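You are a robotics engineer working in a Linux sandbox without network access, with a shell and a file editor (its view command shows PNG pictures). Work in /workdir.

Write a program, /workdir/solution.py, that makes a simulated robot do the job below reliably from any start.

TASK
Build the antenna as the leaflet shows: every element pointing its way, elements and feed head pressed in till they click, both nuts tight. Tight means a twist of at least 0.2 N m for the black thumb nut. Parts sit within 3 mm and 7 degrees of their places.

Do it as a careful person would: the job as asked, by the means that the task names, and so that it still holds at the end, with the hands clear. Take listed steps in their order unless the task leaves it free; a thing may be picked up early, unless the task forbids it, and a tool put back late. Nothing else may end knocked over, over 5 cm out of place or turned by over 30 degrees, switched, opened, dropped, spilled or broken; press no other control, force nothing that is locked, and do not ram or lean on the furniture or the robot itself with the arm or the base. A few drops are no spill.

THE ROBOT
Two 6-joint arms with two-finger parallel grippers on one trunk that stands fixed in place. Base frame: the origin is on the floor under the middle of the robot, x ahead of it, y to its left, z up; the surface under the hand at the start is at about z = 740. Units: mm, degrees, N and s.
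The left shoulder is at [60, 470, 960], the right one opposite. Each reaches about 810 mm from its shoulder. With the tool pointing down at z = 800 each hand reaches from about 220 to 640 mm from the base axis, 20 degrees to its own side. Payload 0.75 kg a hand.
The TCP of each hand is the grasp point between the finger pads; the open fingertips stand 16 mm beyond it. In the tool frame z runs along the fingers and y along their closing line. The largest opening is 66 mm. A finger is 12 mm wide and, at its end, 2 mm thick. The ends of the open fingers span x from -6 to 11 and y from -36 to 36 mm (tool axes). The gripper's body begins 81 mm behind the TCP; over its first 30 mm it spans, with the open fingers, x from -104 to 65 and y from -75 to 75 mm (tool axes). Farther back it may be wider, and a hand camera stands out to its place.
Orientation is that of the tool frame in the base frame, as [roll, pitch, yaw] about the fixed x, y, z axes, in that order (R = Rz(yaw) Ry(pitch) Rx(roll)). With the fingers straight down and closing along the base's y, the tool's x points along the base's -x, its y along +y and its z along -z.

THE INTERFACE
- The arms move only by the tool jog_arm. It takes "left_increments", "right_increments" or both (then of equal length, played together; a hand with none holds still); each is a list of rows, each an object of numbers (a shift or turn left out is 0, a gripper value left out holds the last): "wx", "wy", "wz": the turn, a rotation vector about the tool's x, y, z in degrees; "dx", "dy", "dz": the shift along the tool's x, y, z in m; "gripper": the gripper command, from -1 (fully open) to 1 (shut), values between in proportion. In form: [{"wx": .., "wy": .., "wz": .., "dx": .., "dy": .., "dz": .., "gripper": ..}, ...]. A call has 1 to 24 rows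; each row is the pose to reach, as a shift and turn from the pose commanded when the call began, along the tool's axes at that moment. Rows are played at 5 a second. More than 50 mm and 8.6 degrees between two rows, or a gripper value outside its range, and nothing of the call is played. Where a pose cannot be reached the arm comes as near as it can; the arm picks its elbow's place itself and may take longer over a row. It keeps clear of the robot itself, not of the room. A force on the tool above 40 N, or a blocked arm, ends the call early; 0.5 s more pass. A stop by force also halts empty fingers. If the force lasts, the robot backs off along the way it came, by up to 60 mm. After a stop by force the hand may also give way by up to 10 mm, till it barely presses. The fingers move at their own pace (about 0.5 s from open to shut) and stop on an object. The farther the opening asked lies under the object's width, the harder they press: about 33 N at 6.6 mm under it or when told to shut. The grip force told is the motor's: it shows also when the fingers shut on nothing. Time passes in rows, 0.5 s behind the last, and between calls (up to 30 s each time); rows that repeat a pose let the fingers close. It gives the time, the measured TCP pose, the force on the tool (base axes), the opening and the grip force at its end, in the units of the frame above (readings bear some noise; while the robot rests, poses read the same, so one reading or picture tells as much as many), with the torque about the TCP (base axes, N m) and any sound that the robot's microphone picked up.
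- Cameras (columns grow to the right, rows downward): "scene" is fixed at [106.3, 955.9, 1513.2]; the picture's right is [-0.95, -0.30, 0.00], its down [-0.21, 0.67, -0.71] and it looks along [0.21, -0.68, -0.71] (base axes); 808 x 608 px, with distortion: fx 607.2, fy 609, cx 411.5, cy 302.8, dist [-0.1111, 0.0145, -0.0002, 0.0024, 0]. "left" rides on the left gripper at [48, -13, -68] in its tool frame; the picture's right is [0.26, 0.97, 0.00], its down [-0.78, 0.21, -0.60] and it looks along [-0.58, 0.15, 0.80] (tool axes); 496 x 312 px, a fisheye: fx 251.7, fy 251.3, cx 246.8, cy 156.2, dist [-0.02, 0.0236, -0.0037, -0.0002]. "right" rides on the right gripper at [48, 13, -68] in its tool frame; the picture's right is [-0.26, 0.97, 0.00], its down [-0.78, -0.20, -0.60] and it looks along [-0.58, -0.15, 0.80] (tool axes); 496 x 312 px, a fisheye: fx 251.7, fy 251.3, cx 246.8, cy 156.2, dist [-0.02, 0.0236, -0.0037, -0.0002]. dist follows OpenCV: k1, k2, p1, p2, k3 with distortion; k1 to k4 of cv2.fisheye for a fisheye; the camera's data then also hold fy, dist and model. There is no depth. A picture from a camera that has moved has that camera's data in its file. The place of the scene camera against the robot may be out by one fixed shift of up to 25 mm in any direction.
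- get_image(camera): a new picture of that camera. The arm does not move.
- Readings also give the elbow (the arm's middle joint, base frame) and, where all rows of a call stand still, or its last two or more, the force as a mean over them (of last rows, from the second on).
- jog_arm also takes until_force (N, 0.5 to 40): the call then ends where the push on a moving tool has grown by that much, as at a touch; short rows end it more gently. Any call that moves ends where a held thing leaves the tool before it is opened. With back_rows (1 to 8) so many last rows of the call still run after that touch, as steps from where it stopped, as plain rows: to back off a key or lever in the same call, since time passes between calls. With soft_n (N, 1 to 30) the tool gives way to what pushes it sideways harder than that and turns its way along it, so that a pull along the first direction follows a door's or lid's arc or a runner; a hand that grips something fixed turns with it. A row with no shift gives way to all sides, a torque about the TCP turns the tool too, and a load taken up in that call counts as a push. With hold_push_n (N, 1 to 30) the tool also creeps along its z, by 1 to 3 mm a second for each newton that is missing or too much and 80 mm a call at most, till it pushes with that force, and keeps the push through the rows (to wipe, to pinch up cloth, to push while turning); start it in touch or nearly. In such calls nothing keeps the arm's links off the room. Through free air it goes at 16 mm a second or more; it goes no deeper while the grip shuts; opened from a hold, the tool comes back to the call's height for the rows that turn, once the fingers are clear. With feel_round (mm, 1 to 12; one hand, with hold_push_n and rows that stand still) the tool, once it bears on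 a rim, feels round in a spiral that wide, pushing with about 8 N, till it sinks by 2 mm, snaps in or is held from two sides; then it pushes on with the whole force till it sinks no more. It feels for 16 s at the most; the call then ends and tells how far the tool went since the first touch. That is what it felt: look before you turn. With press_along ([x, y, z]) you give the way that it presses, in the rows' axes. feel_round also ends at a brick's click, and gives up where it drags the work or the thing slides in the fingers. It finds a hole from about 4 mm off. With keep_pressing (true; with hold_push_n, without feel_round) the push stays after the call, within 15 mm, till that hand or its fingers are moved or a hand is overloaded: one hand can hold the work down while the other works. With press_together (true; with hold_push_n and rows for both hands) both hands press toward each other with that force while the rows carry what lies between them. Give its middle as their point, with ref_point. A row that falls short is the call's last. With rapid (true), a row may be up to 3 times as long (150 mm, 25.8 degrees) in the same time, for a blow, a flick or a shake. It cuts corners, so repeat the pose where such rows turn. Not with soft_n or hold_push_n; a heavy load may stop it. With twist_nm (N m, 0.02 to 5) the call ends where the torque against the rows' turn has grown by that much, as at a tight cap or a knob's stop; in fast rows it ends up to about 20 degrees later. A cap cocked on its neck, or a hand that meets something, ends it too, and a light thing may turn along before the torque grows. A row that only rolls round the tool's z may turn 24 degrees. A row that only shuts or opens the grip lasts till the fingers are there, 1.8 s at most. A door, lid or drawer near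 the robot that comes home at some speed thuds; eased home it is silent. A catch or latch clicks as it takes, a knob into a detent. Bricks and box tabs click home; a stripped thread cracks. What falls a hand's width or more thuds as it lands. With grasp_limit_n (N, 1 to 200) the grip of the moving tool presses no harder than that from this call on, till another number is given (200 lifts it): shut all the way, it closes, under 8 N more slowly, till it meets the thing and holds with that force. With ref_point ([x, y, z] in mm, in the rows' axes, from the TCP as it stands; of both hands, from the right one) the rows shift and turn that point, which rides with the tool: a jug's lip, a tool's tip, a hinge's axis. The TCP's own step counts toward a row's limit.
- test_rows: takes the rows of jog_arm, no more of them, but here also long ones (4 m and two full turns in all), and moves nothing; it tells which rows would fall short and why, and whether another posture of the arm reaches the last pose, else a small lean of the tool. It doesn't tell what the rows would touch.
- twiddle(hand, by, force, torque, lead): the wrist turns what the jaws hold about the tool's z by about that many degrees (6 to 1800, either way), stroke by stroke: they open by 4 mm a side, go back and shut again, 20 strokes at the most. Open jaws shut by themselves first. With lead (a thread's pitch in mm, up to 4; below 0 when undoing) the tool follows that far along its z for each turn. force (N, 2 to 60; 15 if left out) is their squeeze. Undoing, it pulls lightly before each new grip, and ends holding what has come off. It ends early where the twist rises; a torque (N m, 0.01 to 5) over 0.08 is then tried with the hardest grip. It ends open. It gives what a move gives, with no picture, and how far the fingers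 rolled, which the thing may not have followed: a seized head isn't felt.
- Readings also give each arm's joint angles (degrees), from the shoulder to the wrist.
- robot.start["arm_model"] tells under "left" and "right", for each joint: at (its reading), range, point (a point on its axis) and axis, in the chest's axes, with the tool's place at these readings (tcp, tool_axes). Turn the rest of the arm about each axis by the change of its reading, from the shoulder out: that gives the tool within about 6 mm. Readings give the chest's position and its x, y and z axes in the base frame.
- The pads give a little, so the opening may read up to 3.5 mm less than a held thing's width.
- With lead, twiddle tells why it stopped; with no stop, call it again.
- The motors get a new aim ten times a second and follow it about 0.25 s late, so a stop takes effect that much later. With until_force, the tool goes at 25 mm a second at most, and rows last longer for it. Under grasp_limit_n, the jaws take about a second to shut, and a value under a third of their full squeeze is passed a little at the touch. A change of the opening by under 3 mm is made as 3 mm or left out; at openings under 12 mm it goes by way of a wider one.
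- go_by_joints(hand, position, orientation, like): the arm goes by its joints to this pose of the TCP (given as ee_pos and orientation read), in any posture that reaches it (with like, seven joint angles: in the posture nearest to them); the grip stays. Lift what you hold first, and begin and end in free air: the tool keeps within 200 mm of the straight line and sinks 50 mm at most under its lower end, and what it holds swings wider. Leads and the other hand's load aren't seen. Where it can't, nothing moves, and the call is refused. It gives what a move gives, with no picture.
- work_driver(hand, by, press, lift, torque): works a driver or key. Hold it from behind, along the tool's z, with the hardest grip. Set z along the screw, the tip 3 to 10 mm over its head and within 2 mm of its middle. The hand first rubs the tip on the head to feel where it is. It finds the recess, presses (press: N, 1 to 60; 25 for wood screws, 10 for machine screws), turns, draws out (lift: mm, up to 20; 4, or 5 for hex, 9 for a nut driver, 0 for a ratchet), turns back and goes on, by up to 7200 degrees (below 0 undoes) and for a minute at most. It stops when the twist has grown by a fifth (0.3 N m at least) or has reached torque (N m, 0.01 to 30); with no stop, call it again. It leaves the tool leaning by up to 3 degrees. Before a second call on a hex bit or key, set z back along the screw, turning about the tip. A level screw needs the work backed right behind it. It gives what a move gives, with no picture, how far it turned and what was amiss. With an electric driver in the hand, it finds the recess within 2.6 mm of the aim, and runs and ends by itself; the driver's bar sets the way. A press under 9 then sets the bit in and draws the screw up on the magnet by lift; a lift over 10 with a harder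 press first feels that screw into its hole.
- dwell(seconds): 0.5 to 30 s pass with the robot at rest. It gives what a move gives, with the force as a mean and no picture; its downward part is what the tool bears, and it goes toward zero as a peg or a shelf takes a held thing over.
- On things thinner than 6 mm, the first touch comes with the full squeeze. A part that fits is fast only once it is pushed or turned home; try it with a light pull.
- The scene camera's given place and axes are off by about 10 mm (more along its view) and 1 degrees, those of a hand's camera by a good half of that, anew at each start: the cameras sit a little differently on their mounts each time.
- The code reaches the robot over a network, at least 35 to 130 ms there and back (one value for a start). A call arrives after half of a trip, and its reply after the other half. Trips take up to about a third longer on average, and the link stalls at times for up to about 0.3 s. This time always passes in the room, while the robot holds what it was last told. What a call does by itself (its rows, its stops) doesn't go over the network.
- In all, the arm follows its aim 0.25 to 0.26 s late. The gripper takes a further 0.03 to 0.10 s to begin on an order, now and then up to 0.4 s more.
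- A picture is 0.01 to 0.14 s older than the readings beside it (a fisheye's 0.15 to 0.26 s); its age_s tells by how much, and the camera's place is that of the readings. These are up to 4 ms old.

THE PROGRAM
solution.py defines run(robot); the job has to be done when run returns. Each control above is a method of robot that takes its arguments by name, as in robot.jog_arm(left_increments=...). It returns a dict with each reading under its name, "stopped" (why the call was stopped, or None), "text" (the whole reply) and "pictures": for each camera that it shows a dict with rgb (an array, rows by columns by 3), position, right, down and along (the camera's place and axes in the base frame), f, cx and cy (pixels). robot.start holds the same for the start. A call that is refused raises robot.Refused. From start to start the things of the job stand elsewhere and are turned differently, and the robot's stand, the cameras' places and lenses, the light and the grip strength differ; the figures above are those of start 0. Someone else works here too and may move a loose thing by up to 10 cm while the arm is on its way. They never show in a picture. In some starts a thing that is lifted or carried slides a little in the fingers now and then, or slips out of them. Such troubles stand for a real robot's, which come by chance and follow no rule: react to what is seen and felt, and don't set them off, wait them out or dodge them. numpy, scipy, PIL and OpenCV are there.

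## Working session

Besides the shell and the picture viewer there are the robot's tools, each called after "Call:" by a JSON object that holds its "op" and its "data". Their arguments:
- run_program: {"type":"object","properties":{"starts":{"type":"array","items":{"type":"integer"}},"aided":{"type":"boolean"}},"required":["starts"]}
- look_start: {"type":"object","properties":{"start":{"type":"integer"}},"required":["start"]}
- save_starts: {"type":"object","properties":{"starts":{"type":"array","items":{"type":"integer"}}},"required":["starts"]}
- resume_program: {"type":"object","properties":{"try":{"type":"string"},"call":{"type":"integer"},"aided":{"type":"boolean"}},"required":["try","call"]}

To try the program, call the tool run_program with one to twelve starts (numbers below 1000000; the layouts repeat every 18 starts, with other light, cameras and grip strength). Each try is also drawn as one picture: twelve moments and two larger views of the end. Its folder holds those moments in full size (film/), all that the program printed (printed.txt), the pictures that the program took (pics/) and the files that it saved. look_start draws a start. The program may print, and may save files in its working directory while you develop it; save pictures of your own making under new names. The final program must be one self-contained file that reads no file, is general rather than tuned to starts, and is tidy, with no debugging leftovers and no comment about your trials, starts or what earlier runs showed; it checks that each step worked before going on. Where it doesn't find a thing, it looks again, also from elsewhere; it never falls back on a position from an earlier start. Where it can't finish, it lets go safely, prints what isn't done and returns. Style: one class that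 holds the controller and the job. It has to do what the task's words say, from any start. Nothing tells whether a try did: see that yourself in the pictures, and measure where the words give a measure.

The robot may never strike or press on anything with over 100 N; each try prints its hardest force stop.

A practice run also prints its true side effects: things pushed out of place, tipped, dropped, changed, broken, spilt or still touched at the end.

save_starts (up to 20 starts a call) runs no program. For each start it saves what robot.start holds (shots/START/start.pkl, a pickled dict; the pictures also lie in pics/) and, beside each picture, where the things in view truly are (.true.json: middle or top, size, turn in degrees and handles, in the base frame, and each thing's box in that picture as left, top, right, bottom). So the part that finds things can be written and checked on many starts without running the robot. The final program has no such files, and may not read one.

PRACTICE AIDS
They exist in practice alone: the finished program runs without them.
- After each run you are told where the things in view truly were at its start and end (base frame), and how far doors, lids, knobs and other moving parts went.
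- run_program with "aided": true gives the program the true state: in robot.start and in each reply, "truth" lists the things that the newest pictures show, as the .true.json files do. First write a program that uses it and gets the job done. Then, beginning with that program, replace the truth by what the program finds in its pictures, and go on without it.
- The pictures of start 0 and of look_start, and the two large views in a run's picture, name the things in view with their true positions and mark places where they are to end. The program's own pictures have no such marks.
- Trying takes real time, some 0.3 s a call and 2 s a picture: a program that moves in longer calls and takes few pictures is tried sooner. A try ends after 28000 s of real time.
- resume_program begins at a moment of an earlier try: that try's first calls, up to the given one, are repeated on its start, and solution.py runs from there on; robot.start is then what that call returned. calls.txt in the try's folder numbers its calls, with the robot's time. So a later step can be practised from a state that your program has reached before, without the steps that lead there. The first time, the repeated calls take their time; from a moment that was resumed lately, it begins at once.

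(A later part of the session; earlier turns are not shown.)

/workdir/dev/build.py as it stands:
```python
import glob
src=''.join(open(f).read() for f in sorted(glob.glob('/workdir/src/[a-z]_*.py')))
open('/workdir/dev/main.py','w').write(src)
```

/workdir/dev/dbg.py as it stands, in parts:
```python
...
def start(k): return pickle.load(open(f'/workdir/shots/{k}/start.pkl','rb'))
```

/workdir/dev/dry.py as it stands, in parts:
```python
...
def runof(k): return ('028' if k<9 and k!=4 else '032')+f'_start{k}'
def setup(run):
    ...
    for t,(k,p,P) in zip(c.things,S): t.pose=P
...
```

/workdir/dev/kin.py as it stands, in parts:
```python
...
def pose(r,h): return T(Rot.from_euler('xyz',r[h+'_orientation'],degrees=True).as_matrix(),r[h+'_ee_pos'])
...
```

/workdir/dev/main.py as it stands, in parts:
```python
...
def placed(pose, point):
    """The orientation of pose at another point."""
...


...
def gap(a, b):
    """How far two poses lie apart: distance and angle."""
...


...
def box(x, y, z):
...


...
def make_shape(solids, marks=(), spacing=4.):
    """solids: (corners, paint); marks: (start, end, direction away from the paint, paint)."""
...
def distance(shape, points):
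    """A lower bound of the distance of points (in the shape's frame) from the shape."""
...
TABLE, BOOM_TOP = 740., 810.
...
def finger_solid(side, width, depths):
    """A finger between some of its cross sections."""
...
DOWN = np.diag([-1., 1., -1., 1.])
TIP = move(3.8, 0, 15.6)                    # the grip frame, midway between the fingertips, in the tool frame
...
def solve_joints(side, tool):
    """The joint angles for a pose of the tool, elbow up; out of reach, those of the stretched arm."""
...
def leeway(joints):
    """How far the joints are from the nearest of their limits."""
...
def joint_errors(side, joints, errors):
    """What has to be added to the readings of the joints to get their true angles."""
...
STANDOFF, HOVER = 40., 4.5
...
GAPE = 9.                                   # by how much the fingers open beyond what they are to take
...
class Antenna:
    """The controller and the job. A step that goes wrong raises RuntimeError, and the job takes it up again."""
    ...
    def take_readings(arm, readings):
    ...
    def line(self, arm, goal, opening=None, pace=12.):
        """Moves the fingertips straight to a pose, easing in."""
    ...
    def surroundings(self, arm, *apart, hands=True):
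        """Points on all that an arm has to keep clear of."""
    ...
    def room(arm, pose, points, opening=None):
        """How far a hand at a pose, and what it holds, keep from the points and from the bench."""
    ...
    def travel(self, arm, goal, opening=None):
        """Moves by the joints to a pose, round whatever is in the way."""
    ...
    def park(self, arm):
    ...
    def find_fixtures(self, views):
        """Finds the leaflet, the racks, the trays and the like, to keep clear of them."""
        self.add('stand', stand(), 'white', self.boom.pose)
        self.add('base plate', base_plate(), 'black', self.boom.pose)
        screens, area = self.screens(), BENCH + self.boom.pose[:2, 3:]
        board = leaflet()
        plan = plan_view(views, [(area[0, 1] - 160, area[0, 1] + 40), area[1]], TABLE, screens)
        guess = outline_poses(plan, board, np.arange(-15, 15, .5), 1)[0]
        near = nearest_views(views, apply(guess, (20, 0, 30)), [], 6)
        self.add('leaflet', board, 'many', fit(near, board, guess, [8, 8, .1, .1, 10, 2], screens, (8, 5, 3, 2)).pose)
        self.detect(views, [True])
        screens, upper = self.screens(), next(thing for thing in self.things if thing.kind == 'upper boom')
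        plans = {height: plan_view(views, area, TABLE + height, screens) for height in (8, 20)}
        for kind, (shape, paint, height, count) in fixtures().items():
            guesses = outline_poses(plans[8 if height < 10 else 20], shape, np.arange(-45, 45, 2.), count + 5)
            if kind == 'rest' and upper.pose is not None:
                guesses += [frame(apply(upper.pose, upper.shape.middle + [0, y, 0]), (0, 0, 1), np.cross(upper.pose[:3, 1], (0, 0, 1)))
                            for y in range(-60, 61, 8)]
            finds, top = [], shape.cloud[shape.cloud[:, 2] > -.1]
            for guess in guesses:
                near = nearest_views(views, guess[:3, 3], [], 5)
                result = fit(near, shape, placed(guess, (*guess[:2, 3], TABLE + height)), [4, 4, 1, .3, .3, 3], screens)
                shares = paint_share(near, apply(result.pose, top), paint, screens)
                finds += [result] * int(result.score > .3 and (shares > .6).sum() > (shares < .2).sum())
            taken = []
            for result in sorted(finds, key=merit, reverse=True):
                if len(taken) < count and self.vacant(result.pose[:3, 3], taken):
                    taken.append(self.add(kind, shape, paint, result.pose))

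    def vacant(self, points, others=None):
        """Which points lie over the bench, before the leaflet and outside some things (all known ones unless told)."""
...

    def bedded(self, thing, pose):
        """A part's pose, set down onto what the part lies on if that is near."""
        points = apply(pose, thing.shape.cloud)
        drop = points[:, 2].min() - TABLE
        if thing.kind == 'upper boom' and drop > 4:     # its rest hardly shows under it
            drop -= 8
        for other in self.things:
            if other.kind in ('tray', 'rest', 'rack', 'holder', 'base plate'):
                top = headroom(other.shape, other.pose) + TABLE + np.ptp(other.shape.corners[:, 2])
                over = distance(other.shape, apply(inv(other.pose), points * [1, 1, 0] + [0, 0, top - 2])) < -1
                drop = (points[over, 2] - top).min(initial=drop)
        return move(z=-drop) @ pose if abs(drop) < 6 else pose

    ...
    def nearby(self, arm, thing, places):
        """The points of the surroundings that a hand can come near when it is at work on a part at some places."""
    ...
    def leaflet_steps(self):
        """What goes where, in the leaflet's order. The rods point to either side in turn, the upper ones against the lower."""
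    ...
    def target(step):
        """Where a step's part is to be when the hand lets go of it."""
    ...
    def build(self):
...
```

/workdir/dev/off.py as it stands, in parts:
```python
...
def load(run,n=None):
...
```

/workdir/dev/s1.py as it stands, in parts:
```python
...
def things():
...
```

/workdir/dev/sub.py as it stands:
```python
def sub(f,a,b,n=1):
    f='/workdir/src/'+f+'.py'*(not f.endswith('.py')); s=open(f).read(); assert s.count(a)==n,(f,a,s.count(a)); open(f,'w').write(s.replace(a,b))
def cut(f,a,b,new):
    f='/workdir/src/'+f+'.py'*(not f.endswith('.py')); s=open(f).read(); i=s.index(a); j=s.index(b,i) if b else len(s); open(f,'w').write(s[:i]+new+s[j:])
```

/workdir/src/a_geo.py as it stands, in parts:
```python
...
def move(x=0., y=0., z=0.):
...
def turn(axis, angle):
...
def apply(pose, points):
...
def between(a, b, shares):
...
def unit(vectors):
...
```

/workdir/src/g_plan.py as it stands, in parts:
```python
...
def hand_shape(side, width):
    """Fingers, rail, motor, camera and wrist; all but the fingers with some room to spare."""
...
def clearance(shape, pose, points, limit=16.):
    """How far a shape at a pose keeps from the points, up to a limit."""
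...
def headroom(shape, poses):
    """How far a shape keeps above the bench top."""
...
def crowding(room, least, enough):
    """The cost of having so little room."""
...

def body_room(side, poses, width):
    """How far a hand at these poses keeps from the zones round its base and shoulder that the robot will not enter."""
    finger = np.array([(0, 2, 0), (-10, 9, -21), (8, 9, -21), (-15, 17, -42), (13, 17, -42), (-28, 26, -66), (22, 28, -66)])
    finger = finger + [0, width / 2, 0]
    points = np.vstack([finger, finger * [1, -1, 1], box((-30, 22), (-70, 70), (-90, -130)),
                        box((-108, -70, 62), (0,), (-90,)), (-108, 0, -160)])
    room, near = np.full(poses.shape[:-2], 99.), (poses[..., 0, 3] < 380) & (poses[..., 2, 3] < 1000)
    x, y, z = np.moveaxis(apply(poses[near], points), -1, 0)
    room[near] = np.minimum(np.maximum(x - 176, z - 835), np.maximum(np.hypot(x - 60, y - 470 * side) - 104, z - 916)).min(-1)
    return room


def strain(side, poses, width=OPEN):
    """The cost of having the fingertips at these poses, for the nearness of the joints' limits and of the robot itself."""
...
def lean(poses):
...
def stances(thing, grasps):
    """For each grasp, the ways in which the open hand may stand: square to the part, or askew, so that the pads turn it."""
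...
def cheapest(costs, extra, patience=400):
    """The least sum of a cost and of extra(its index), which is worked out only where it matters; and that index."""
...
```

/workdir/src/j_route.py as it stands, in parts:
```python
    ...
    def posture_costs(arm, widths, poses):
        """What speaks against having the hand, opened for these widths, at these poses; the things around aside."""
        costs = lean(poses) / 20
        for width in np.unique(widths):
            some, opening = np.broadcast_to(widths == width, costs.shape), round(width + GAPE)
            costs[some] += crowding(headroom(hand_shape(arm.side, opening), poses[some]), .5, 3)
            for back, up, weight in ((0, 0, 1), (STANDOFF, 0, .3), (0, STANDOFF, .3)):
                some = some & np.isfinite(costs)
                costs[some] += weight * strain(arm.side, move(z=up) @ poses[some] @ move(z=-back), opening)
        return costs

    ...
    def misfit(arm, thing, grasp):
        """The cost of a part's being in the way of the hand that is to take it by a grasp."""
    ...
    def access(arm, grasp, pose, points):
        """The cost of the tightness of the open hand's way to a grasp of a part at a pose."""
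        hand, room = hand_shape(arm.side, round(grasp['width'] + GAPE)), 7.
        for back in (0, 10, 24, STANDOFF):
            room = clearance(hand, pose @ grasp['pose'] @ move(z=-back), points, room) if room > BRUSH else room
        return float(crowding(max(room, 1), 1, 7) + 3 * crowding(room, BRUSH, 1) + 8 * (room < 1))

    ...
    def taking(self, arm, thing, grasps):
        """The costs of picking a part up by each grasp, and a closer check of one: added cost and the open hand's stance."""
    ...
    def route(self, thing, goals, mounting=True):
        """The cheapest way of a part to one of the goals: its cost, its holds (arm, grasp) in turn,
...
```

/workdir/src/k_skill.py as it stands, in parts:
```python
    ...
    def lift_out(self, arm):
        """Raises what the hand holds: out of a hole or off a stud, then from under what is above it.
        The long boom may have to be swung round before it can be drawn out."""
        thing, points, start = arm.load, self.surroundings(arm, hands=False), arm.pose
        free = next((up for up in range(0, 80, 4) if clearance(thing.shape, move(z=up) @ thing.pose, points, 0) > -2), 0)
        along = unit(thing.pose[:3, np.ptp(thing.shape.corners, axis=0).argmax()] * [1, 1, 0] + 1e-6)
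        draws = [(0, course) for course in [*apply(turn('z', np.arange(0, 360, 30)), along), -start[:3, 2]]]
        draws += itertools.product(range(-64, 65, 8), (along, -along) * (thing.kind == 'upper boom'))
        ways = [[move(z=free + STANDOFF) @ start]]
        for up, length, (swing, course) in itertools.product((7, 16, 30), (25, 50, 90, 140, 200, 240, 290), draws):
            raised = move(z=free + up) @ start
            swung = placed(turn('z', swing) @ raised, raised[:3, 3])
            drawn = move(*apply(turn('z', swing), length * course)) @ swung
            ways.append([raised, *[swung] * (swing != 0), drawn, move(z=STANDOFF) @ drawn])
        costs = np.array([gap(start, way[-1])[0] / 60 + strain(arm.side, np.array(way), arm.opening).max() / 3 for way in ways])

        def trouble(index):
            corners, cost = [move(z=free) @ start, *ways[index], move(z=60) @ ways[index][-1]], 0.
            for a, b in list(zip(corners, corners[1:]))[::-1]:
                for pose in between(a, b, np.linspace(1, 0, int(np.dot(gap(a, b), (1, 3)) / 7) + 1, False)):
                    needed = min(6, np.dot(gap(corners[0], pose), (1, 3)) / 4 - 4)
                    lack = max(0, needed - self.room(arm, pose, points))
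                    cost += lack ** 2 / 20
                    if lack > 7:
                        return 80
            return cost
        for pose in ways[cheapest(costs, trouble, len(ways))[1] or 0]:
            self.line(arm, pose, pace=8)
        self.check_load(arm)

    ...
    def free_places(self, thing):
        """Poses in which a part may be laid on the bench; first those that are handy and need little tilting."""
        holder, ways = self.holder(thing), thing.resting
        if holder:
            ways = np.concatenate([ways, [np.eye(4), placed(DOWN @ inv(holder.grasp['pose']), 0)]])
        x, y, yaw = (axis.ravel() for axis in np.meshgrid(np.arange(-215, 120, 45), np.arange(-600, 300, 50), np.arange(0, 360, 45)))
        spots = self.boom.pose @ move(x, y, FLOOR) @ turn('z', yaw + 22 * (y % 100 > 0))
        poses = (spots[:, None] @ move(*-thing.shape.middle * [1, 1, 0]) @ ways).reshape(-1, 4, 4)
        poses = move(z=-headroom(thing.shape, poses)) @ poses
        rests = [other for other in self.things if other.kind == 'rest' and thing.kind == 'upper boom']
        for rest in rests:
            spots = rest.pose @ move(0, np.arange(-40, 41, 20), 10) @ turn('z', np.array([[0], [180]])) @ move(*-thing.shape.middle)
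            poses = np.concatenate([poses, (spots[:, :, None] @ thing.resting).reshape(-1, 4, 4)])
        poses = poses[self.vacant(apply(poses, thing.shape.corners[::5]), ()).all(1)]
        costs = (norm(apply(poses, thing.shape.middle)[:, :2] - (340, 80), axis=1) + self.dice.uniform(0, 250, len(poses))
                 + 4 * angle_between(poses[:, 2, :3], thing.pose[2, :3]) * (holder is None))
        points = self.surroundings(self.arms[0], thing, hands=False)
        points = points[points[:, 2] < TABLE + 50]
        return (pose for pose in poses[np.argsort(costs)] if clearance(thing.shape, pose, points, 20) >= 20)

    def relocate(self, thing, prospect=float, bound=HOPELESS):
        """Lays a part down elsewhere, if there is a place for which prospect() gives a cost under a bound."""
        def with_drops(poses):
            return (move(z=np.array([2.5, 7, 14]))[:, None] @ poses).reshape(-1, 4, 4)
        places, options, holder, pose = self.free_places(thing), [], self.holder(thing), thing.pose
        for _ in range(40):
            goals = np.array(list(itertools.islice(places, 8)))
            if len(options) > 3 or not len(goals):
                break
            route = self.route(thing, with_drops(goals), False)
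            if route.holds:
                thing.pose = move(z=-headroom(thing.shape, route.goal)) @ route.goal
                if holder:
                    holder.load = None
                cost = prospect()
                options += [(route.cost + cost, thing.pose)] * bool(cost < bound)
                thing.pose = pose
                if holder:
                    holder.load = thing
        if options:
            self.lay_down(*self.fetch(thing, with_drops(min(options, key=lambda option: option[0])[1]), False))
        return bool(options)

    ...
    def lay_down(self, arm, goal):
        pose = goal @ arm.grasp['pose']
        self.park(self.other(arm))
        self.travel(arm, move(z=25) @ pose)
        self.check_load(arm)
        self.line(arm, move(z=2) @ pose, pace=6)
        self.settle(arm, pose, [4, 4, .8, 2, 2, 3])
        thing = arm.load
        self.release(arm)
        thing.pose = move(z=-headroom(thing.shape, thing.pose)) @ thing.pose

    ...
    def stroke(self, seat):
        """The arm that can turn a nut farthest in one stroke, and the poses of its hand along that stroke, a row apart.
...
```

```bash
cd /workdir/dev; export OMP_NUM_THREADS=1 OPENBLAS_NUM_THREADS=1; cat > ed.py <<'E'
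from sub import *
cut('k_skill',"        rests = [other","        poses = poses[self.vacant",'''        for rest in self.things:
            if (rest.kind, thing.kind) == ('rest', 'upper boom'):
                spots = rest.pose @ move(0, np.arange(-40, 41, 20), 10) @ turn('z', np.array([[0], [180]]))
                poses = np.concatenate([poses, (spots[:, :, None] @ move(*-thing.shape.middle) @ thing.resting).reshape(-1, 4, 4)])
''')
sub('k_skill','''        return (pose for pose in poses[np.argsort(costs)] if clearance(thing.shape, pose, points, 20) >= 20)''',
'''        return (pose for pose in poses[np.argsort(costs)]
                if clearance(thing.shape, pose, points[points[:, 2] > TABLE + headroom(thing.shape, pose) + 2], 20) >= 20)''')
sub('k_skill',"thing.pose = move(z=-headroom(thing.shape, route.goal)) @ route.goal","thing.pose = self.bedded(thing, route.goal, 20)")
sub('k_skill',"thing.pose = move(z=-headroom(thing.shape, thing.pose)) @ thing.pose","thing.pose = self.bedded(thing, thing.pose, 20)")
sub('i_look','def bedded(self, thing, pose):','def bedded(self, thing, pose, near=6):')
sub('i_look','if abs(drop) < 6 else pose','if abs(drop) < near else pose')
sub('i_look',"and self.vacant(result.pose[:3, 3], taken):","and self.vacant(apply(result.pose, top[::20]), taken).all():")
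E
python3 ed.py; python3 build.py; (timeout 560 python3 dry.py 2 8 > /tmp/d1.txt 2>&1 &  timeout 560 python3 dry.py 16 15 10 > /tmp/d2.txt 2>&1; wait); cat /tmp/d1.txt /tmp/d2.txt | cut -c1-700
```

```text
028_start2 14+24+13s <4 blue element11 [607, 308, 749] pl18 L[354, 124]> <8 many upper boom16 [600, 187, 767] stay> <17 white feed head19 [360, 334, 751] pl0 L[326, 262]> 28/3 2/1 31/3 11/2 16/2 25/3 0/1 2/1 70/0 [8 many upper boom16 [600, 187, 767] !!the many upper boom cannot be brought to its place] 3/1 4/1 10/2 5/1 31/3 21/3 15/2 30/2 12/1
028_start8 20+48+105s <2 yellow element6 [423, 280, 750] pl2 L[394, 279]> <3 green element9 [584, 118, 750] pl19 L[580, 385]> <5 purple element12 [628, 225, 750] pl5 L[401, 495]> <7 white spacer15 [452, 74, 750] pl0 L[427, 363]> <9 black nut17 [644, -74, 749] pr45 L[380, -137]> 25/3 20/2 22/3 22/3 23/3 25/3 0/1 5/1 0/1 11/1 4/1 30/4 12/2 12/2 22/3 70/0 [15 blue element10 [536, -6, 759] !!the blue element cannot be brought to its place] 28/2 22/2
032_start16 23+28+15s <2 yellow element7 [626, 434, 750] pl3 L[375, 517]> <10 black nut18 [624, 171, 749] pl30 L[330, 115]> <12 orange element4 [475, 517, 750] pl3 L[420, 623]> <17 white feed head19 [391, 351, 751] pl0 L[375, 315]> 24/3 23/3 22/3 22/3 23/3 25/3 3/1 1/1 4/1 70/0 [9 black nut17 [532, -204, 748] pr15 L[375, 15] pl0] 0/1 24/3 22/3 70/0 [13 yellow element6 [572, -22, 749] pr*43 L[463, -135] pr13 h] 13/2 24/3 15/2 10/1
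032_start15 16+21+9s <2 yellow element6 [408, 313, 750] pl3 L[373, 16]> <6 brass spacer14 [530, 177, 750] pl0 L[328, 63]> <9 black nut17 [330, 157, 749] pl0 L[372, 313]> 24/3 28/3 19/2 14/2 15/2 22/2 0/1 6/1 4/1 0/1 1/1 11/2 22/3 12/2 23/3 30/2 19/2 44/3*
032_start10 15+26+5s <3 green element8 [397, 467, 751] pl4 L[355, 286]> <5 purple element12 [608, 484, 750] pl9 L[383, 39]> <10 black nut17 [453, 317, 748] pl0 L[428, 64]> 32/3 23/3 41/3 22/3 13/2 22/2 0/1 0/1 1/1 12/2 1/1 21/3 29/3 24/3 13/2 22/3 23/3 23/3
```

```bash
cd /workdir/dev; export OMP_NUM_THREADS=1 OPENBLAS_NUM_THREADS=1; cat > x.py <<'E'
from why import *
c=setup(runof(2)); t=c.things[16]
c.steps=c.leaflet_steps(); step=c.steps[8]
P=list(itertools.islice(c.free_places(t),400)); print(len(P)); print([P6(p@move(*t.shape.middle)) for p in P[:8]])
G=(move(z=np.array([2.5,7,14]))[:,None]@np.array(P[:40])).reshape(-1,4,4)
r=c.route(t,G,False); print(r.cost)
a=c.arms[0]; costs,check=c.taking(a,t,t.grasps)
for i in np.argsort(costs)[:60]:
    e=check(i)[0]
    if e<99:
        g=t.grasps[i]; pc=c.posture_costs(a,g['width'][None],G@g['pose'])
        H=G@g['pose']; k=np.argmin(pc)
        print(gs(g),round(costs[i]+e,1),pc.min(),strain(1,H).min(),body_room(1,H,29).max().round(),leeway(solve_joints(1,H@inv(TIP))).max().round())
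c=setup(runof(8)); t=c.things[10]
for a in c.arms:
    costs,check=c.taking(a,t,t.grasps)
    R=sorted([(round(costs[i]+check(i)[0],1),gs(t.grasps[i])) for i in np.where(np.isfinite(costs))[0]])[:3]; print(a.name,R)
E
python3 x.py 2>&1 | cut -c1-400
```

```text
<sys>:0: UserWarning: Gimbal lock detected. Setting third angle to zero since it is not possible to uniquely determine all angles.
4
[[503.5, -238.7, 750.0, 0.0, 0.0, 179.7], [503.5, -238.7, 750.0, 179.7, -90.0, 0.0], [503.5, -238.7, 750.0, -179.7, 90.0, 0.0], [503.5, -238.7, 750.0, 180.0, 0.0, -0.3]]
70.0
w20 p[0.0, -186.0, -16.0] z[0.0, 0.0, -1.0] y[1.0, 0.0, 0.0] 6.5 inf inf 99.0 -12.0
w20 p[0.0, -172.4, -15.8] z[0.0, 0.26, -0.97] y[-1.0, 0.0, 0.0] 19.9 inf inf 99.0 -12.0
w20 p[0.0, -172.4, -15.8] z[0.0, 0.26, -0.97] y[1.0, 0.0, 0.0] 6.7 inf inf 99.0 -12.0
w20 p[0.0, -186.0, -13.0] z[0.0, 0.0, -1.0] y[-1.0, 0.0, 0.0] 29.2 inf inf 99.0 -12.0
w20 p[0.0, -186.0, -13.0] z[0.0, 0.0, -1.0] y[1.0, 0.0, 0.0] 6.4 inf inf 99.0 -12.0
w20 p[0.0, -184.4, -15.8] z[0.0, 0.26, -0.97] y[-1.0, 0.0, 0.0] 5.9 inf inf 99.0 -12.0
w20 p[0.0, -184.4, -15.8] z[0.0, 0.26, -0.97] y[1.0, 0.0, 0.0] 5.9 inf inf 99.0 -12.0
w20 p[0.0, -173.2, -12.9] z[0.0, 0.26, -0.97] y[-1.0, 0.0, 0.0] 11.1 inf inf 99.0 -12.0
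w20 p[0.0, -173.2, -12.9] z[0.0, 0.26, -0.97] y[1.0, 0.0, 0.0] 5.5 inf inf 99.0 -12.0
w20 p[0.0, -200.0, -16.0] z[0.0, 0.0, -1.0] y[1.0, 0.0, 0.0] 5.7 inf inf 99.0 -12.0
w20 p[0.0, -200.0, -16.0] z[0.0, 0.0, -1.0] y[-1.0, 0.0, 0.0] 5.7 inf inf 99.0 -12.0
w20 p[0.0, -185.2, -12.9] z[0.0, 0.26, -0.97] y[-1.0, 0.0, 0.0] 5.8 inf inf 99.0 -12.0
w20 p[0.0, -185.2, -12.9] z[0.0, 0.26, -0.97] y[1.0, 0.0, 0.0] 5.8 inf inf 99.0 -12.0
w20 p[0.0, -200.0, -13.0] z[0.0, 0.0, -1.0] y[1.0, 0.0, 0.0] 6.7 inf inf 99.0 -12.0
w20 p[0.0, -200.0, -13.0] z[0.0, 0.0, -1.0] y[-1.0, 0.0, 0.0] 6.7 inf inf 99.0 -12.0
w20 p[0.0, -169.8, -14.2] z[0.0, 0.71, -0.71] y[1.0, 0.0, 0.0] 19.7 inf inf 99.0 -17.0
w20 p[0.0, -169.8, -14.2] z[0.0, 0.71, -0.71] y[-1.0, 0.0, 0.0] 18.4 inf inf 99.0 -16.0
w20 p[0.0, -198.4, -15.8] z[0.0, 0.26, -0.97] y[-1.0, 0.0, 0.0] 6.9 inf inf 99.0 -12.0
w20 p[-0.0, -201.6, -15.8] z[-0.0, -0.26, -0.97] y[1.0, 0.0, -0.0] 21.2 inf inf 99.0 -12.0
w20 p[0.0, -198.4, -15.8] z[0.0, 0.26, -0.97] y[1.0, 0.0, 0.0] 7.0 inf inf 99.0 -12.0
w20 p[0.0, -181.8, -14.2] z[0.0, 0.71, -0.71] y[1.0, 0.0, 0.0] 19.4 inf inf 99.0 -17.0
w20 p[0.0, -181.8, -14.2] z[0.0, 0.71, -0.71] y[-1.0, 0.0, 0.0] 18.2 inf inf 99.0 -16.0
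w20 p[0.0, -157.8, -14.2] z[0.0, 0.71, -0.71] y[1.0, 0.0, 0.0] 20.7 inf inf 99.0 -17.0
w20 p[0.0, -157.8, -14.2] z[0.0, 0.71, -0.71] y[-1.0, 0.0, 0.0] 30.3 inf inf 99.0 -16.0
left [(np.float64(inf), 'w28 p[-1.5, 2.6, -6.0] z[-0.5, 0.87, -0.0] y[0.0, -0.0, -1.0]'), (np.float64(inf), 'w28 p[-1.5, 2.6, -6.0] z[-0.5, 0.87, -0.0] y[0.0, 0.0, 1.0]'), (np.float64(inf), 'w28 p[-2.1, 2.1, -6.0] z[-0.71, 0.71, -0.0] y[0.0, 0.0, -1.0]')]
right [(np.float64(inf), 'w28 p[2.1, 2.1, -6.0] z[0.71, 0.71, -0.0] y[0.0, -0.0, -1.0]'), (np.float64(inf), 'w28 p[2.1, 2.1, -6.0] z[0.71, 0.71, -0.0] y[0.0, 0.0, 1.0]'), (np.float64(inf), 'w28 p[2.6, 1.5, -6.0] z[0.87, 0.5, -0.0] y[0.0, 0.0, 1.0]')]
```

```bash
cd /workdir/dev; export OMP_NUM_THREADS=1 OPENBLAS_NUM_THREADS=1; cat > ed.py <<'E'
from sub import *
sub('k_skill','''        return (pose for pose in poses[np.argsort(costs)]
                if clearance(thing.shape, pose, points[points[:, 2] > TABLE + headroom(thing.shape, pose) + 2], 20) >= 20)''',
'''        return (pose for least, most in ((20, 21), (8, 20)) for pose in poses[np.argsort(costs)]
                if least <= clearance(thing.shape, pose, points[points[:, 2] > TABLE + headroom(thing.shape, pose) + 2], 20) < most)''')
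E
python3 ed.py; python3 build.py; cat > x.py <<'E'
from why import *
c=setup(runof(8)); t=c.things[10]; print(P6(c.boom.pose))
for arm in c.arms:
    W=stances(t,t.grasps); C=W['cost']+c.posture_costs(arm,W['width'],t.pose@W['pose']); R=[]
    for i,j in np.argwhere(np.isfinite(C)):
        g=W[i,j]
        if c.misfit(arm,t,g)>99: continue
        H=hand_shape(arm.side,round(g['width']+GAPE))
        d={}
        for o in c.things:
            if o is t or norm(o.pose[:2,3]-t.pose[:2,3])>500: continue
            pts=apply(o.pose,o.shape.cloud); m=min(distance(H,apply(inv(t.pose@g['pose']@move(z=-b)),pts)).min() for b in (0,10,24,40))
            if m<3: d[o.kind]=round(m,1)
        R.append((min(d.values(),default=3),gs(g),lean(t.pose@g['pose']).round(),d))
    print(arm.name,len(R)); [print(*r) for r in sorted(R,key=lambda r:-r[0])[:4]]
E
(timeout 560 python3 dry.py 2 > /tmp/d1.txt 2>&1 &  python3 x.py; wait); cut -c1-600 /tmp/d1.txt
```

```text
[507.2, 312.5, 810.0, 0.0, 0.0, -0.2]
left 347
-8.3 w43 p[-1.5, 2.6, -6.0] z[-0.17, 0.8, -0.58] y[0.8, -0.2, -0.5] 42.0 {'lower boom': np.float64(-8.3), 'stand': np.float64(-7.1)}
-8.9 w20 p[21.0, 3.3, -1.9] z[0.18, 0.83, -0.53] y[-0.3, 0.6, 0.8] 32.0 {'lower boom': np.float64(-8.9), 'stand': np.float64(-8.7), 'base plate': np.float64(-1.4)}
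-9.0 w20 p[21.0, 4.3, -2.5] z[0.18, 0.83, -0.53] y[-0.3, 0.6, 0.8] 32.0 {'lower boom': np.float64(-9.0), 'stand': np.float64(-8.5), 'base plate': np.float64(-1.2)}
-9.1 w20 p[21.0, 2.3, -1.3] z[0.18, 0.83, -0.53] y[-0.3, 0.6, 0.8] 32.0 {'lower boom': np.float64(-9.1), 'stand': np.float64(-9.0), 'base plate': np.float64(-1.6)}
right 27
-9.6 w38 p[2.6, 1.5, -6.0] z[0.69, 0.54, -0.48] y[0.6, -0.1, 0.8] 48.0 {'lower boom': np.float64(-9.6)}
-10.1 w28 p[2.6, 1.5, -6.0] z[0.87, 0.5, 0.0] y[-0.0, 0.0, 1.0] 48.0 {'lower boom': np.float64(-10.1), 'rack': np.float64(2.1)}
-10.4 w33 p[2.1, 2.1, -6.0] z[0.67, 0.71, -0.19] y[0.3, -0.1, 0.9] 33.0 {'lower boom': np.float64(-10.4)}
-10.7 w33 p[2.6, 1.5, -6.0] z[0.82, 0.51, 0.26] y[-0.3, 0.1, 0.9] 48.0 {'lower boom': np.float64(-10.7), 'element': np.float64(-5.5), 'rack': np.float64(-2.8)}
028_start2 16+30+7s <4 blue element11 [607, 308, 749] pl18 L[354, 124]> <8 many upper boom16 [600, 187, 767] pl0 L[553, 635]> <17 white feed head19 [360, 334, 751] pl0 L[326, 262]> 28/3 2/1 31/3 11/2 16/2 25/3 0/1 2/1 3/1 3/1 4/1 10/2 5/1 31/3 21/3 15/2 30/2 19/2
```

```bash
cd /workdir/dev; export OMP_NUM_THREADS=1 OPENBLAS_NUM_THREADS=1; cat > ed.py <<'E'
from sub import *
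sub('g_plan','''def body_room(''','''def brushing(room, least, enough):
    """The same where less room than the least will do as a last resort, as the soft arm gives way."""
    return crowding(np.maximum(room, least), least, enough) + 3 * crowding(room, BRUSH, least) + 8 * (room < least)


def body_room(''')
sub('j_route',"float(crowding(max(room, 1), 1, 7) + 3 * crowding(room, BRUSH, 1) + 8 * (room < 1))","float(brushing(room, 1, 7))")
sub('j_route',"costs[some] += crowding(headroom(","costs[some] += brushing(headroom(")
E
python3 ed.py; python3 build.py; (timeout 560 python3 dry.py 8 > /tmp/d1.txt 2>&1 &  python3 x.py; wait); cut -c1-700 /tmp/d1.txt
```

```text
[507.2, 312.5, 810.0, 0.0, 0.0, -0.2]
left 626
-5.4 w43 p[20.9, 0.2, -0.1] z[0.18, 0.61, -0.77] y[0.7, -0.6, -0.3] 51.0 {'lower boom': np.float64(-5.4), 'spacer': np.float64(-5.2), 'stand': np.float64(-1.1), 'base plate': np.float64(-3.7)}
-7.6 w43 p[54.1, 0.2, -0.1] z[0.15, 0.91, -0.39] y[0.8, 0.1, 0.5] 23.0 {'lower boom': np.float64(-7.6)}
-7.7 w20 p[42.4, 1.0, -1.0] z[0.48, 0.64, -0.6] y[0.2, -0.8, -0.6] 44.0 {'lower boom': np.float64(-7.7), 'stand': np.float64(-3.8), 'base plate': np.float64(-3.2)}
-8.1 w43 p[54.8, 1.3, -0.3] z[0.15, 0.91, -0.39] y[0.8, 0.1, 0.5] 23.0 {'lower boom': np.float64(-8.1)}
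right 34
-9.6 w38 p[2.6, 1.5, -6.0] z[0.69, 0.54, -0.48] y[0.6, -0.1, 0.8] 48.0 {'lower boom': np.float64(-9.6)}
-10.1 w28 p[2.6, 1.5, -6.0] z[0.87, 0.5, 0.0] y[-0.0, 0.0, 1.0] 48.0 {'lower boom': np.float64(-10.1), 'rack': np.float64(2.1)}
-10.4 w33 p[2.1, 2.1, -6.0] z[0.67, 0.71, -0.19] y[0.3, -0.1, 0.9] 33.0 {'lower boom': np.float64(-10.4)}
-10.7 w33 p[2.6, 1.5, -6.0] z[0.82, 0.51, 0.26] y[-0.3, 0.1, 0.9] 48.0 {'lower boom': np.float64(-10.7), 'element': np.float64(-5.5), 'rack': np.float64(-2.8)}
028_start8 28+57+163s <2 yellow element6 [423, 280, 750] pl2 L[394, 279]> <3 green element9 [584, 118, 750] pl19 L[580, 385]> <5 purple element12 [628, 225, 750] pl5 L[401, 495]> <7 white spacer15 [452, 74, 750] pl0 L[427, 363]> <9 black nut17 [644, -74, 749] pr45 L[380, -137]> 25/3 20/2 22/3 22/3 23/3 25/3 0/1 5/1 0/1 11/1 4/1 30/4 12/2 12/2 22/3 70/0 [15 blue element10 [536, -6, 759] !!the blue element cannot be brought to its place] 28/2 22/2
```

```bash
cd /workdir/dev; export OMP_NUM_THREADS=1 OPENBLAS_NUM_THREADS=1; cat > x.py <<'E'
from why import *
import main
def hs(side,width,z0):
    body = [box((-33, 25), (-76, 76), (-133, -z0)), box((-111, -30), (-25, 25), (-163, -94)),
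            box((33, 65), (-17 - 13 * side, 17 - 13 * side), (-111, -75)), box((-45, 45), (-36, 36), (-260, -125))]
    fingers = [np.vstack([finger_solid(k, width, (0, 53, 63, 80)),finger_solid(k,width,(80,))-[0,0,z0-80]]) for k in (1, -1)]
    return make_shape([(corners, 'black') for corners in fingers + body], spacing=6.)
c=setup(runof(8)); t=c.things[10]; rng=np.random.default_rng(0); N=400000
along=rng.uniform(18,70,N); roll=rng.uniform(0,360,N); pitch=rng.uniform(-60,60,N); flip=rng.integers(0,2,N)*180; past=rng.uniform(2,5,N); yaw=rng.choice([0,-20,20,-40,40,-60,60],N)
dep=(past-4.9*abs(np.sin(np.radians(pitch))))/np.cos(np.radians(pitch))
G=t.pose@move(along)@turn('x',roll)@DOWN@turn('y',pitch)@turn('z',flip)@move(z=dep); k=lean(G)<65
G=placed(turn('z',yaw)@G,G[:,:3,3]); W=np.round(8+abs(yaw)/3+abs(yaw)/4+9)
pts=c.nearby(c.arms[0],t,t.pose)
for arm in c.arms:
  ok=k.copy(); ok[ok]=leeway(solve_joints(arm.side,G[ok]@inv(TIP)))>2
  for z0 in (84,96):
    R=[]
    for w in np.unique(W):
        H=hs(arm.side,w,z0); idx=np.where(ok&(W==w))[0]; hr=headroom(H,G[idx]); idx=idx[hr>-1.5]
        for i in idx[:500]: R.append((clearance(H,G[i],pts,7),headroom(H,G[i]),along[i],pitch[i],yaw[i],past[i],lean(G[i]),clearance(H,G[i],apply(t.pose,t.shape.cloud),3)))
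    R=np.array(R).reshape(-1,8); R=R[R[:,7]>0]; print(arm.name,z0,len(R)); print(R[np.argsort(-R[:,0])[:5]].round(1))
E
python3 x.py
```

```text
left 84 1751
[[ -2.5   0.1  22.6  -3.   20.    3.5  44.2   2.2]
 [ -2.5  -1.1  53.1 -18.7   0.    3.7  47.3   3. ]
 [ -2.6  -0.8  25.4  -7.8  20.    5.   42.2   2.8]
 [ -2.6   0.9  19.8 -45.7 -20.    3.5  53.5   1.2]
 [ -2.6   2.5  39.7 -27.2   0.    3.3  42.4   3. ]]
left 96 1751
[[ -2.5   0.1  22.6  -3.   20.    3.5  44.2   2.2]
 [ -2.6  -0.3  54.2 -31.2 -60.    2.1  24.1   3. ]
 [ -2.6  -1.1  25.1  -5.4  20.    4.3  45.6   2.9]
 [ -2.6  -0.3  18.3 -22.5 -40.    3.5  39.2   3. ]
 [ -2.6   1.3  19.8 -45.7 -20.    3.5  53.5   1.2]]
right 84 429
[[ -2.5   0.8  23.4 -36.1  20.    4.7  44.1   0.4]
 [ -2.5   0.5  20.2 -55.7 -20.    2.6  55.6   0.7]
 [ -2.6   0.7  21.2 -33.2  20.    4.1  48.    0.4]
 [ -2.6   1.5  23.4 -29.7  20.    4.6  39.1   0.7]
 [ -2.6   1.2  19.  -29.8  20.    4.9  43.7   0.4]]
right 96 451
[[ -2.5   0.8  23.4 -36.1  20.    4.7  44.1   0.4]
 [ -2.5   2.9  20.2 -55.7 -20.    2.6  55.6   0.7]
 [ -2.6   1.2  19.  -29.8  20.    4.9  43.7   0.4]
 [ -2.6   0.9  26.  -33.9  20.    3.9  43.5   0.5]
 [ -2.6   1.   33.3 -51.4   0.    3.6  55.8   2.1]]
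```

```bash
cd /workdir/dev; export OMP_NUM_THREADS=1 OPENBLAS_NUM_THREADS=1; cat > kdry.py <<'E'
from why import *
class Kin(Antenna):
    """perfect robot, no cameras"""
    def follow(s,arm,path,opening=None,extra=0.,**u):
        if opening is not None and not arm.load: arm.opening=opening
        s.take_readings(arm,path[-1]-joint_errors(arm.side,path[-1],arm.errors)); return False
    def settle(s,*a,**k): return True
    def set_fingers(s,arm,o): arm.opening=o if o else s.tried[1]['width']
    def look(s,arm): return None
    def confirm(s,t,v): return True
    def measure_load(s,a,v): return True
    def examine(s,arm):
        other=s.other(arm); s.park(other); s.travel(arm, move(360, 50 * arm.side, TABLE + 215) @ turn('x', -30 * arm.side) @ DOWN)
        for yaw in (20, -20):
            slant = turn('z', yaw * arm.side) @ turn('x', 50 * arm.side) @ DOWN
            s.travel(other, placed(slant, arm.pose[:3, 3]) @ move(*-apply(other.mount, (0, -50, 190))), OPEN)
        s.park(other)
    def site(s,v,step): return step.base.pose@step.place
    def feel_in(s,arm,f): s.line(arm,move(z=s.target(s.cur)[2,3]-arm.load.pose[2,3])@arm.pose); s.snapped=True
    def inspect(s,t,g,v): t.pose=g
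    def tighten(s,step):
        arm,poses=s.stroke(step.base.pose@step.place); s.park(s.other(arm)); s.travel(arm,poses[0]@move(z=-STANDOFF),45); step.thing.pose=step.base.pose@step.place
    def search(s,t,v=()): raise RuntimeError('missing')
    def carry_out(s,step):
        s.cur=step
        if EX and step.kind=='upper boom':
            f=s.measure_load; s.measure_load=lambda a,v:(delattr(s,'measure_load'),s.examine(a),False)[2]
        Antenna.carry_out(s,step)
    def lift_out(s,arm):
        P=arm.pose; t0=time.time(); s.trace=[]; Antenna.lift_out(s,arm); d=arm.pose[:3,3]-P[:3,3]
        if norm(d[:2])>8: print('  lift',nm(arm.load),P[:3,3].round(),d.round(),'turn',gap(P,arm.pose)[1].round(),'room %.0f'%s.room(arm,arm.pose,s.surroundings(arm,hands=False)),'%.0fs'%(time.time()-t0))
    def lay_down(s,arm,goal):
        t=arm.load; Antenna.lay_down(s,arm,goal); print('  laid',nm(t),P6(t.pose@move(*t.shape.middle)))
    def attempt(s,a,*x,tries=12): return Antenna.attempt(s,a,*x,tries=min(tries,3))
    def survey(s): pass
EX=1
if __name__=='__main__':
    for k in sys.argv[1:]:
        c=setup(runof(int(k))); c.__class__=Kin; c.steps=c.leaflet_steps(); t0=time.time(); print('layout',k,flush=True)
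        main.print=print; c.build(); print('  %.0fs'%(time.time()-t0),flush=True)
E
timeout 560 python3 kdry.py 2 2>&1 | cut -c1-300
```

```text
layout 2
  laid blue element11 [322.9, 117.7, 747.6, -90.0, 3.4, -158.3]
the left arm finds no free way
  laid many upper boom16 [551.3, 361.1, 758.0, 0.0, 0.0, 179.7]
  laid white feed head19 [332.1, 214.7, 751.0, 90.0, 0.0, -68.3]
  lift many upper boom16 [551. 361. 753.] [78. 45. 70.] turn 0.0 room 16 5s
the many upper boom has shifted in the left hand
the many upper boom has shifted in the left hand
the many upper boom has shifted in the left hand
the left arm finds no free way
the left arm finds no free way
the left arm finds no free way
the left arm finds no free way
the left arm finds no free way
the left arm finds no free way
Not done: many upper boom, black nut, black nut, red element, orange element, yellow element, green element, blue element, purple element, white feed head
  92s
```

```bash
cd /workdir/dev; export OMP_NUM_THREADS=1 OPENBLAS_NUM_THREADS=1; cat > x.py <<'E'
from kdry import *
c=setup(runof(2)); c.__class__=Kin; c.steps=c.leaflet_steps(); t=c.things[16]; a=c.arms[0]
costs,check=c.taking(a,t,t.grasps); i=cheapest(costs,lambda i:check(i)[0])[1]; g=t.grasps[i].copy(); print(gs(g))
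P=t.pose@g['pose']; c.take_readings(a,solve_joints(1,P@inv(TIP))); a.load,a.grasp,a.opening=t,g,18; t.pose=a.pose@inv(g['pose']); print(P6(a.pose),P6(t.pose))
pts=c.surroundings(a,hands=False); start=a.pose
def who(pose):
    out={}
    for o in c.things:
        if o is t: continue
        q=apply(o.pose,o.shape.cloud)
        for n,(sh,pl) in dict(h=(hand_shape(1,18),pose),b=(t.shape,pose@inv(g['pose']))).items():
            m=clearance(sh,pl,q,8)
            if m<6: out[n+':'+o.kind]=round(float(m),1)
    return out
print([ (up,round(clearance(t.shape,move(z=up)@t.pose,pts,0),1)) for up in (0,4,8)])
along=unit(t.pose[:3,1]*[1,1,0])
for up in (7,16):
  for sw in (-64,-48,-32,-16,0,16,32,48,64):
    r=move(z=up)@start; s=placed(turn('z',sw)@r,r[:3,3]); print(up,sw,who(s),[ (L,who(move(*apply(turn('z',sw),-L*along))@s),float(strain(1,(move(*apply(turn('z',sw),-L*along))@s)[None],18)[0].round())) for L in (140,200,240)])
E
python3 x.py 2>&1 | cut -c1-330
```

```text
w20 p[0.0, -173.2, -12.9] z[0.0, 0.26, -0.97] y[1.0, 0.0, 0.0]
[426.0, 191.8, 755.5, 178.0, -14.8, 0.4] [599.3, 191.9, 767.8, -0.2, -1.9, -90.1]
[(0, np.float64(-0.1)), (4, 0), (8, 0)]
7 -64 {'h:lower boom': -4.0, 'b:feed head': -4.0, 'b:stand': -4.0} [(140, {'h:feed head': 1.6, 'b:feed head': -4.0}, 1.0), (200, {'b:feed head': -4.0}, 2.0), (240, {'b:feed head': -4.0}, 2.0)]
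7 -48 {'h:lower boom': -4.0, 'b:element': 3.8, 'b:spacer': 2.4} [(140, {'b:spacer': -4.0}, inf), (200, {'b:shoulders': -4.0, 'h:spacer': 1.7, 'b:spacer': -4.0}, inf), (240, {'h:shoulders': -2.8, 'b:shoulders': -4.0, 'b:spacer': -4.0}, inf)]
7 -32 {'h:lower boom': -4.0, 'b:element': 5.7} [(140, {'b:shoulders': -4.0}, inf), (200, {'h:shoulders': -0.3, 'b:shoulders': -4.0}, inf), (240, {'h:shoulders': -4.0, 'b:shoulders': -4.0}, inf)]
7 -16 {'h:lower boom': 1.4} [(140, {'h:shoulders': -0.9, 'b:shoulders': -4.0}, inf), (200, {'h:shoulders': 2.4, 'b:shoulders': -4.0}, inf), (240, {'h:shoulders': -4.0, 'b:shoulders': -4.0}, inf)]
7 0 {} [(140, {'h:shoulders': -0.5, 'b:shoulders': -4.0}, inf), (200, {'b:shoulders': -4.0}, inf), (240, {'h:shoulders': -4.0, 'b:shoulders': -4.0}, inf)]
7 16 {'h:lower boom': 2.3, 'b:element': 5.3} [(140, {'h:shoulders': -0.5, 'b:shoulders': -4.0}, inf), (200, {'h:shoulders': 4.1, 'b:shoulders': -4.0}, inf), (240, {'h:shoulders': -4.0, 'b:shoulders': -4.0}, inf)]
7 32 {'h:lower boom': -3.4} [(140, {'b:shoulders': -4.0}, 0.0), (200, {'h:shoulders': -0.4, 'b:shoulders': -4.0}, inf), (240, {'h:shoulders': -0.4, 'b:shoulders': -4.0}, inf)]
7 48 {'h:lower boom': -4.0, 'b:holder': -1.8} [(140, {'b:element': 4.4, 'b:holder': -2.2}, 0.0), (200, {'b:shoulders': -4.0, 'b:element': 4.4, 'b:holder': -2.4}, 0.0), (240, {'h:shoulders': -1.2, 'b:shoulders': -4.0, 'b:element': 4.4, 'b:holder': -2.5}, inf)]
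7 64 {'h:lower boom': -4.0, 'b:element': -3.6, 'b:stand': -3.9, 'b:holder': -2.0} [(140, {'b:element': -4.0, 'b:nut': 2.1, 'h:holder': 4.3, 'b:holder': -2.3}, 0.0), (200, {'b:element': -4.0, 'b:nut': 2.1, 'b:holder': -2.5}, 2.0), (240, {'h:element': -1.9, 'b:element': -4.0, 'b:nut': 2.2, 'b:holder': -2.6}, inf)]
16 -64 {'h:lower boom': -4.0, 'b:lower boom': 5.4, 'b:feed head': 2.1, 'b:stand': -4.0} [(140, {'b:lower boom': 5.9, 'b:feed head': 1.7}, 1.0), (200, {'b:feed head': 1.5}, 1.0), (240, {'b:feed head': 1.4}, 1.0)]
16 -48 {'h:lower boom': -4.0, 'b:lower boom': 5.3, 'b:spacer': 5.3} [(140, {'b:lower boom': 5.7, 'b:spacer': 4.7}, 5.0), (200, {'b:shoulders': -4.0, 'b:spacer': 4.6}, inf), (240, {'h:shoulders': -0.5, 'b:shoulders': -4.0, 'b:spacer': 4.4}, inf)]
16 -32 {'h:lower boom': -3.3, 'b:lower boom': 5.2} [(140, {'b:shoulders': -4.0, 'b:lower boom': 5.7}, inf), (200, {'b:shoulders': -4.0}, inf), (240, {'h:shoulders': -4.0, 'b:shoulders': -4.0}, inf)]
16 -16 {'h:lower boom': 2.6, 'b:lower boom': 5.2} [(140, {'b:shoulders': -4.0, 'b:lower boom': 5.6}, inf), (200, {'b:shoulders': -4.0}, inf), (240, {'h:shoulders': -4.0, 'b:shoulders': -4.0}, inf)]
16 0 {'b:lower boom': 5.3} [(140, {'h:shoulders': 5.7, 'b:shoulders': -4.0, 'b:lower boom': 5.7}, inf), (200, {'b:shoulders': -4.0}, inf), (240, {'h:shoulders': -4.0, 'b:shoulders': -4.0}, inf)]
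16 16 {'h:lower boom': 3.3, 'b:lower boom': 5.2} [(140, {'b:shoulders': -4.0, 'b:lower boom': 5.6}, inf), (200, {'b:shoulders': -4.0}, inf), (240, {'h:shoulders': -4.0, 'b:shoulders': -4.0}, inf)]
16 32 {'h:lower boom': -1.7, 'b:lower boom': 5.2} [(140, {'b:shoulders': -4.0, 'b:lower boom': 5.6}, 0.0), (200, {'b:shoulders': -4.0}, inf), (240, {'h:shoulders': 0.9, 'b:shoulders': -4.0}, inf)]
16 48 {'h:lower boom': -4.0, 'b:lower boom': 5.2} [(140, {'b:lower boom': 5.6, 'b:element': 4.1}, 0.0), (200, {'b:shoulders': -4.0, 'b:element': 4.1}, 0.0), (240, {'h:shoulders': 5.8, 'b:shoulders': -4.0, 'b:element': 4.1}, inf)]
16 64 {'h:lower boom': -4.0, 'b:lower boom': 5.2, 'b:element': 5.4, 'b:stand': -3.9} [(140, {'b:lower boom': 5.6, 'b:element': -4.0}, 0.0), (200, {'b:element': -4.0}, 1.0), (240, {'h:element': 1.8, 'b:element': -4.0}, 6.0)]
```

```bash
cd /workdir/dev; export OMP_NUM_THREADS=1 OPENBLAS_NUM_THREADS=1; cat > ed.py <<'E'
from sub import *
cut('k_skill',"        return (pose for least, most","\n    def relocate",'''        room = 8 if thing.kind == 'upper boom' else 20
        return (pose for pose in poses[np.argsort(costs)]
                if clearance(thing.shape, pose, points[points[:, 2] > TABLE + headroom(thing.shape, pose) + 2], room) >= room)
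''')
sub('k_skill',"thing.pose = self.bedded(thing, thing.pose, 20)","thing.pose = self.bedded(thing, goal, 20)")
cut('k_skill',"        draws = [(0, course)","        costs = np.array([gap(start",'''        draws = [(0, 0, course) for course in [*apply(turn('z', np.arange(0, 360, 30)), along), -start[:3, 2]]]
        draws += itertools.product((30, 60), range(-60, 61, 8), (along, -along) * (thing.kind == 'upper boom'))
        ways = [[move(z=free + STANDOFF) @ start]]
        for up, length, (first, swing, course) in itertools.product((7, 16, 30), (25, 50, 90, 140, 170, 220), draws):
            raised = move(z=free + up) @ start
            swung, course = placed(turn('z', swing) @ raised, raised[:3, 3]), (course, apply(turn('z', swing), course))
            turning = [move(*first * course[0]) @ raised, move(*first * course[1]) @ swung] * (swing != 0)
            drawn = move(*(first + length) * course[1]) @ swung
            ways.append([raised, *turning, drawn, move(z=STANDOFF) @ drawn])
''')
E
python3 ed.py; python3 build.py; sed -i 's/if EX and step.kind==.upper boom.:/if EX and step.kind=="upper boom" and not step.begun:/' kdry.py; timeout 560 python3 kdry.py 2 2>&1 | cut -c1-300
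```

```text
layout 2
  laid blue element11 [322.9, 117.7, 747.6, -90.0, 3.4, -158.3]
  lift many upper boom16 [414. 196. 757.] [-112. -128.   56.] turn 52.0 room -0 17s
  laid many upper boom16 [552.2, 561.1, 750.0, 0.0, 0.0, 179.7]
  laid white feed head19 [328.3, 218.5, 751.0, 90.0, 0.0, -23.3]
the many upper boom has shifted in the left hand
  lift yellow element7 [481. 361. 751.] [ 4. 50. 70.] turn 0.0 room 11 1s
  lift white feed head19 [325. 211. 752.] [-15.  20.  47.] turn 0.0 room 13 0s
The antenna is built.
  93s
```

```bash
cd /workdir/dev; export OMP_NUM_THREADS=1 OPENBLAS_NUM_THREADS=1; cat > x.py <<'E'
from kdry import *
c=setup(runof(2)); c.__class__=Kin; c.steps=c.leaflet_steps(); t=c.things[16]; a=c.arms[0]; step=c.steps[8]
P=list(itertools.islice(c.free_places(t),400)); print(len(P)); print([P6(p@move(*t.shape.middle))[:3] for p in P[:40:4]])
G=(move(z=np.array([2.5,7,14]))[:,None]@np.array(P[:8])).reshape(-1,4,4)
r=c.route(t,G,False); print(r.cost)
def who(pose):
    out={}
    for o in c.things:
        if o is t: continue
        q=apply(o.pose,o.shape.cloud)
        for n,(sh,pl) in dict(h=(hand_shape(1,18),pose),b=(t.shape,pose@inv(g['pose']))).items():
            m=clearance(sh,pl,q,8)
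            if m<6: out[n+':'+o.kind]=round(float(m),1)
    return out
g=r.holds[0][1]; print(gs(g)); P=t.pose@g['pose']; c.take_readings(a,solve_joints(1,P@inv(TIP))); a.load,a.grasp,a.opening=t,g,18; t.pose=a.pose@inv(g['pose'])
L=c.line
def line(arm,pose,*x,**k):
    print(P6(pose),[who(p) for p in between(arm.pose,pose,np.array([.5,1]))]); L(arm,pose,*x,**k)
c.line=line; c.lift_out(a)
E
python3 x.py 2>&1 | grep -v Gimbal | cut -c1-430
```

```text
52
[[250.2, 208.2, 757.6], [551.7, 461.1, 750.0], [551.3, 361.1, 750.0], [250.2, 208.2, 757.6], [552.2, 561.1, 750.0], [551.3, 361.1, 750.0], [551.7, 461.1, 750.0], [503.5, -238.7, 750.0], [552.2, 561.1, 750.0], [552.4, 611.0, 750.0]]
6.397942947373233
w20 p[0.0, -186.0, -13.0] z[0.0, 0.0, -1.0] y[1.0, 0.0, 0.0]
[414.3, 192.7, 795.1, 179.0, -0.1, 0.2] [{'b:lower boom': 1.7}, {'b:lower boom': -4.0}]
```

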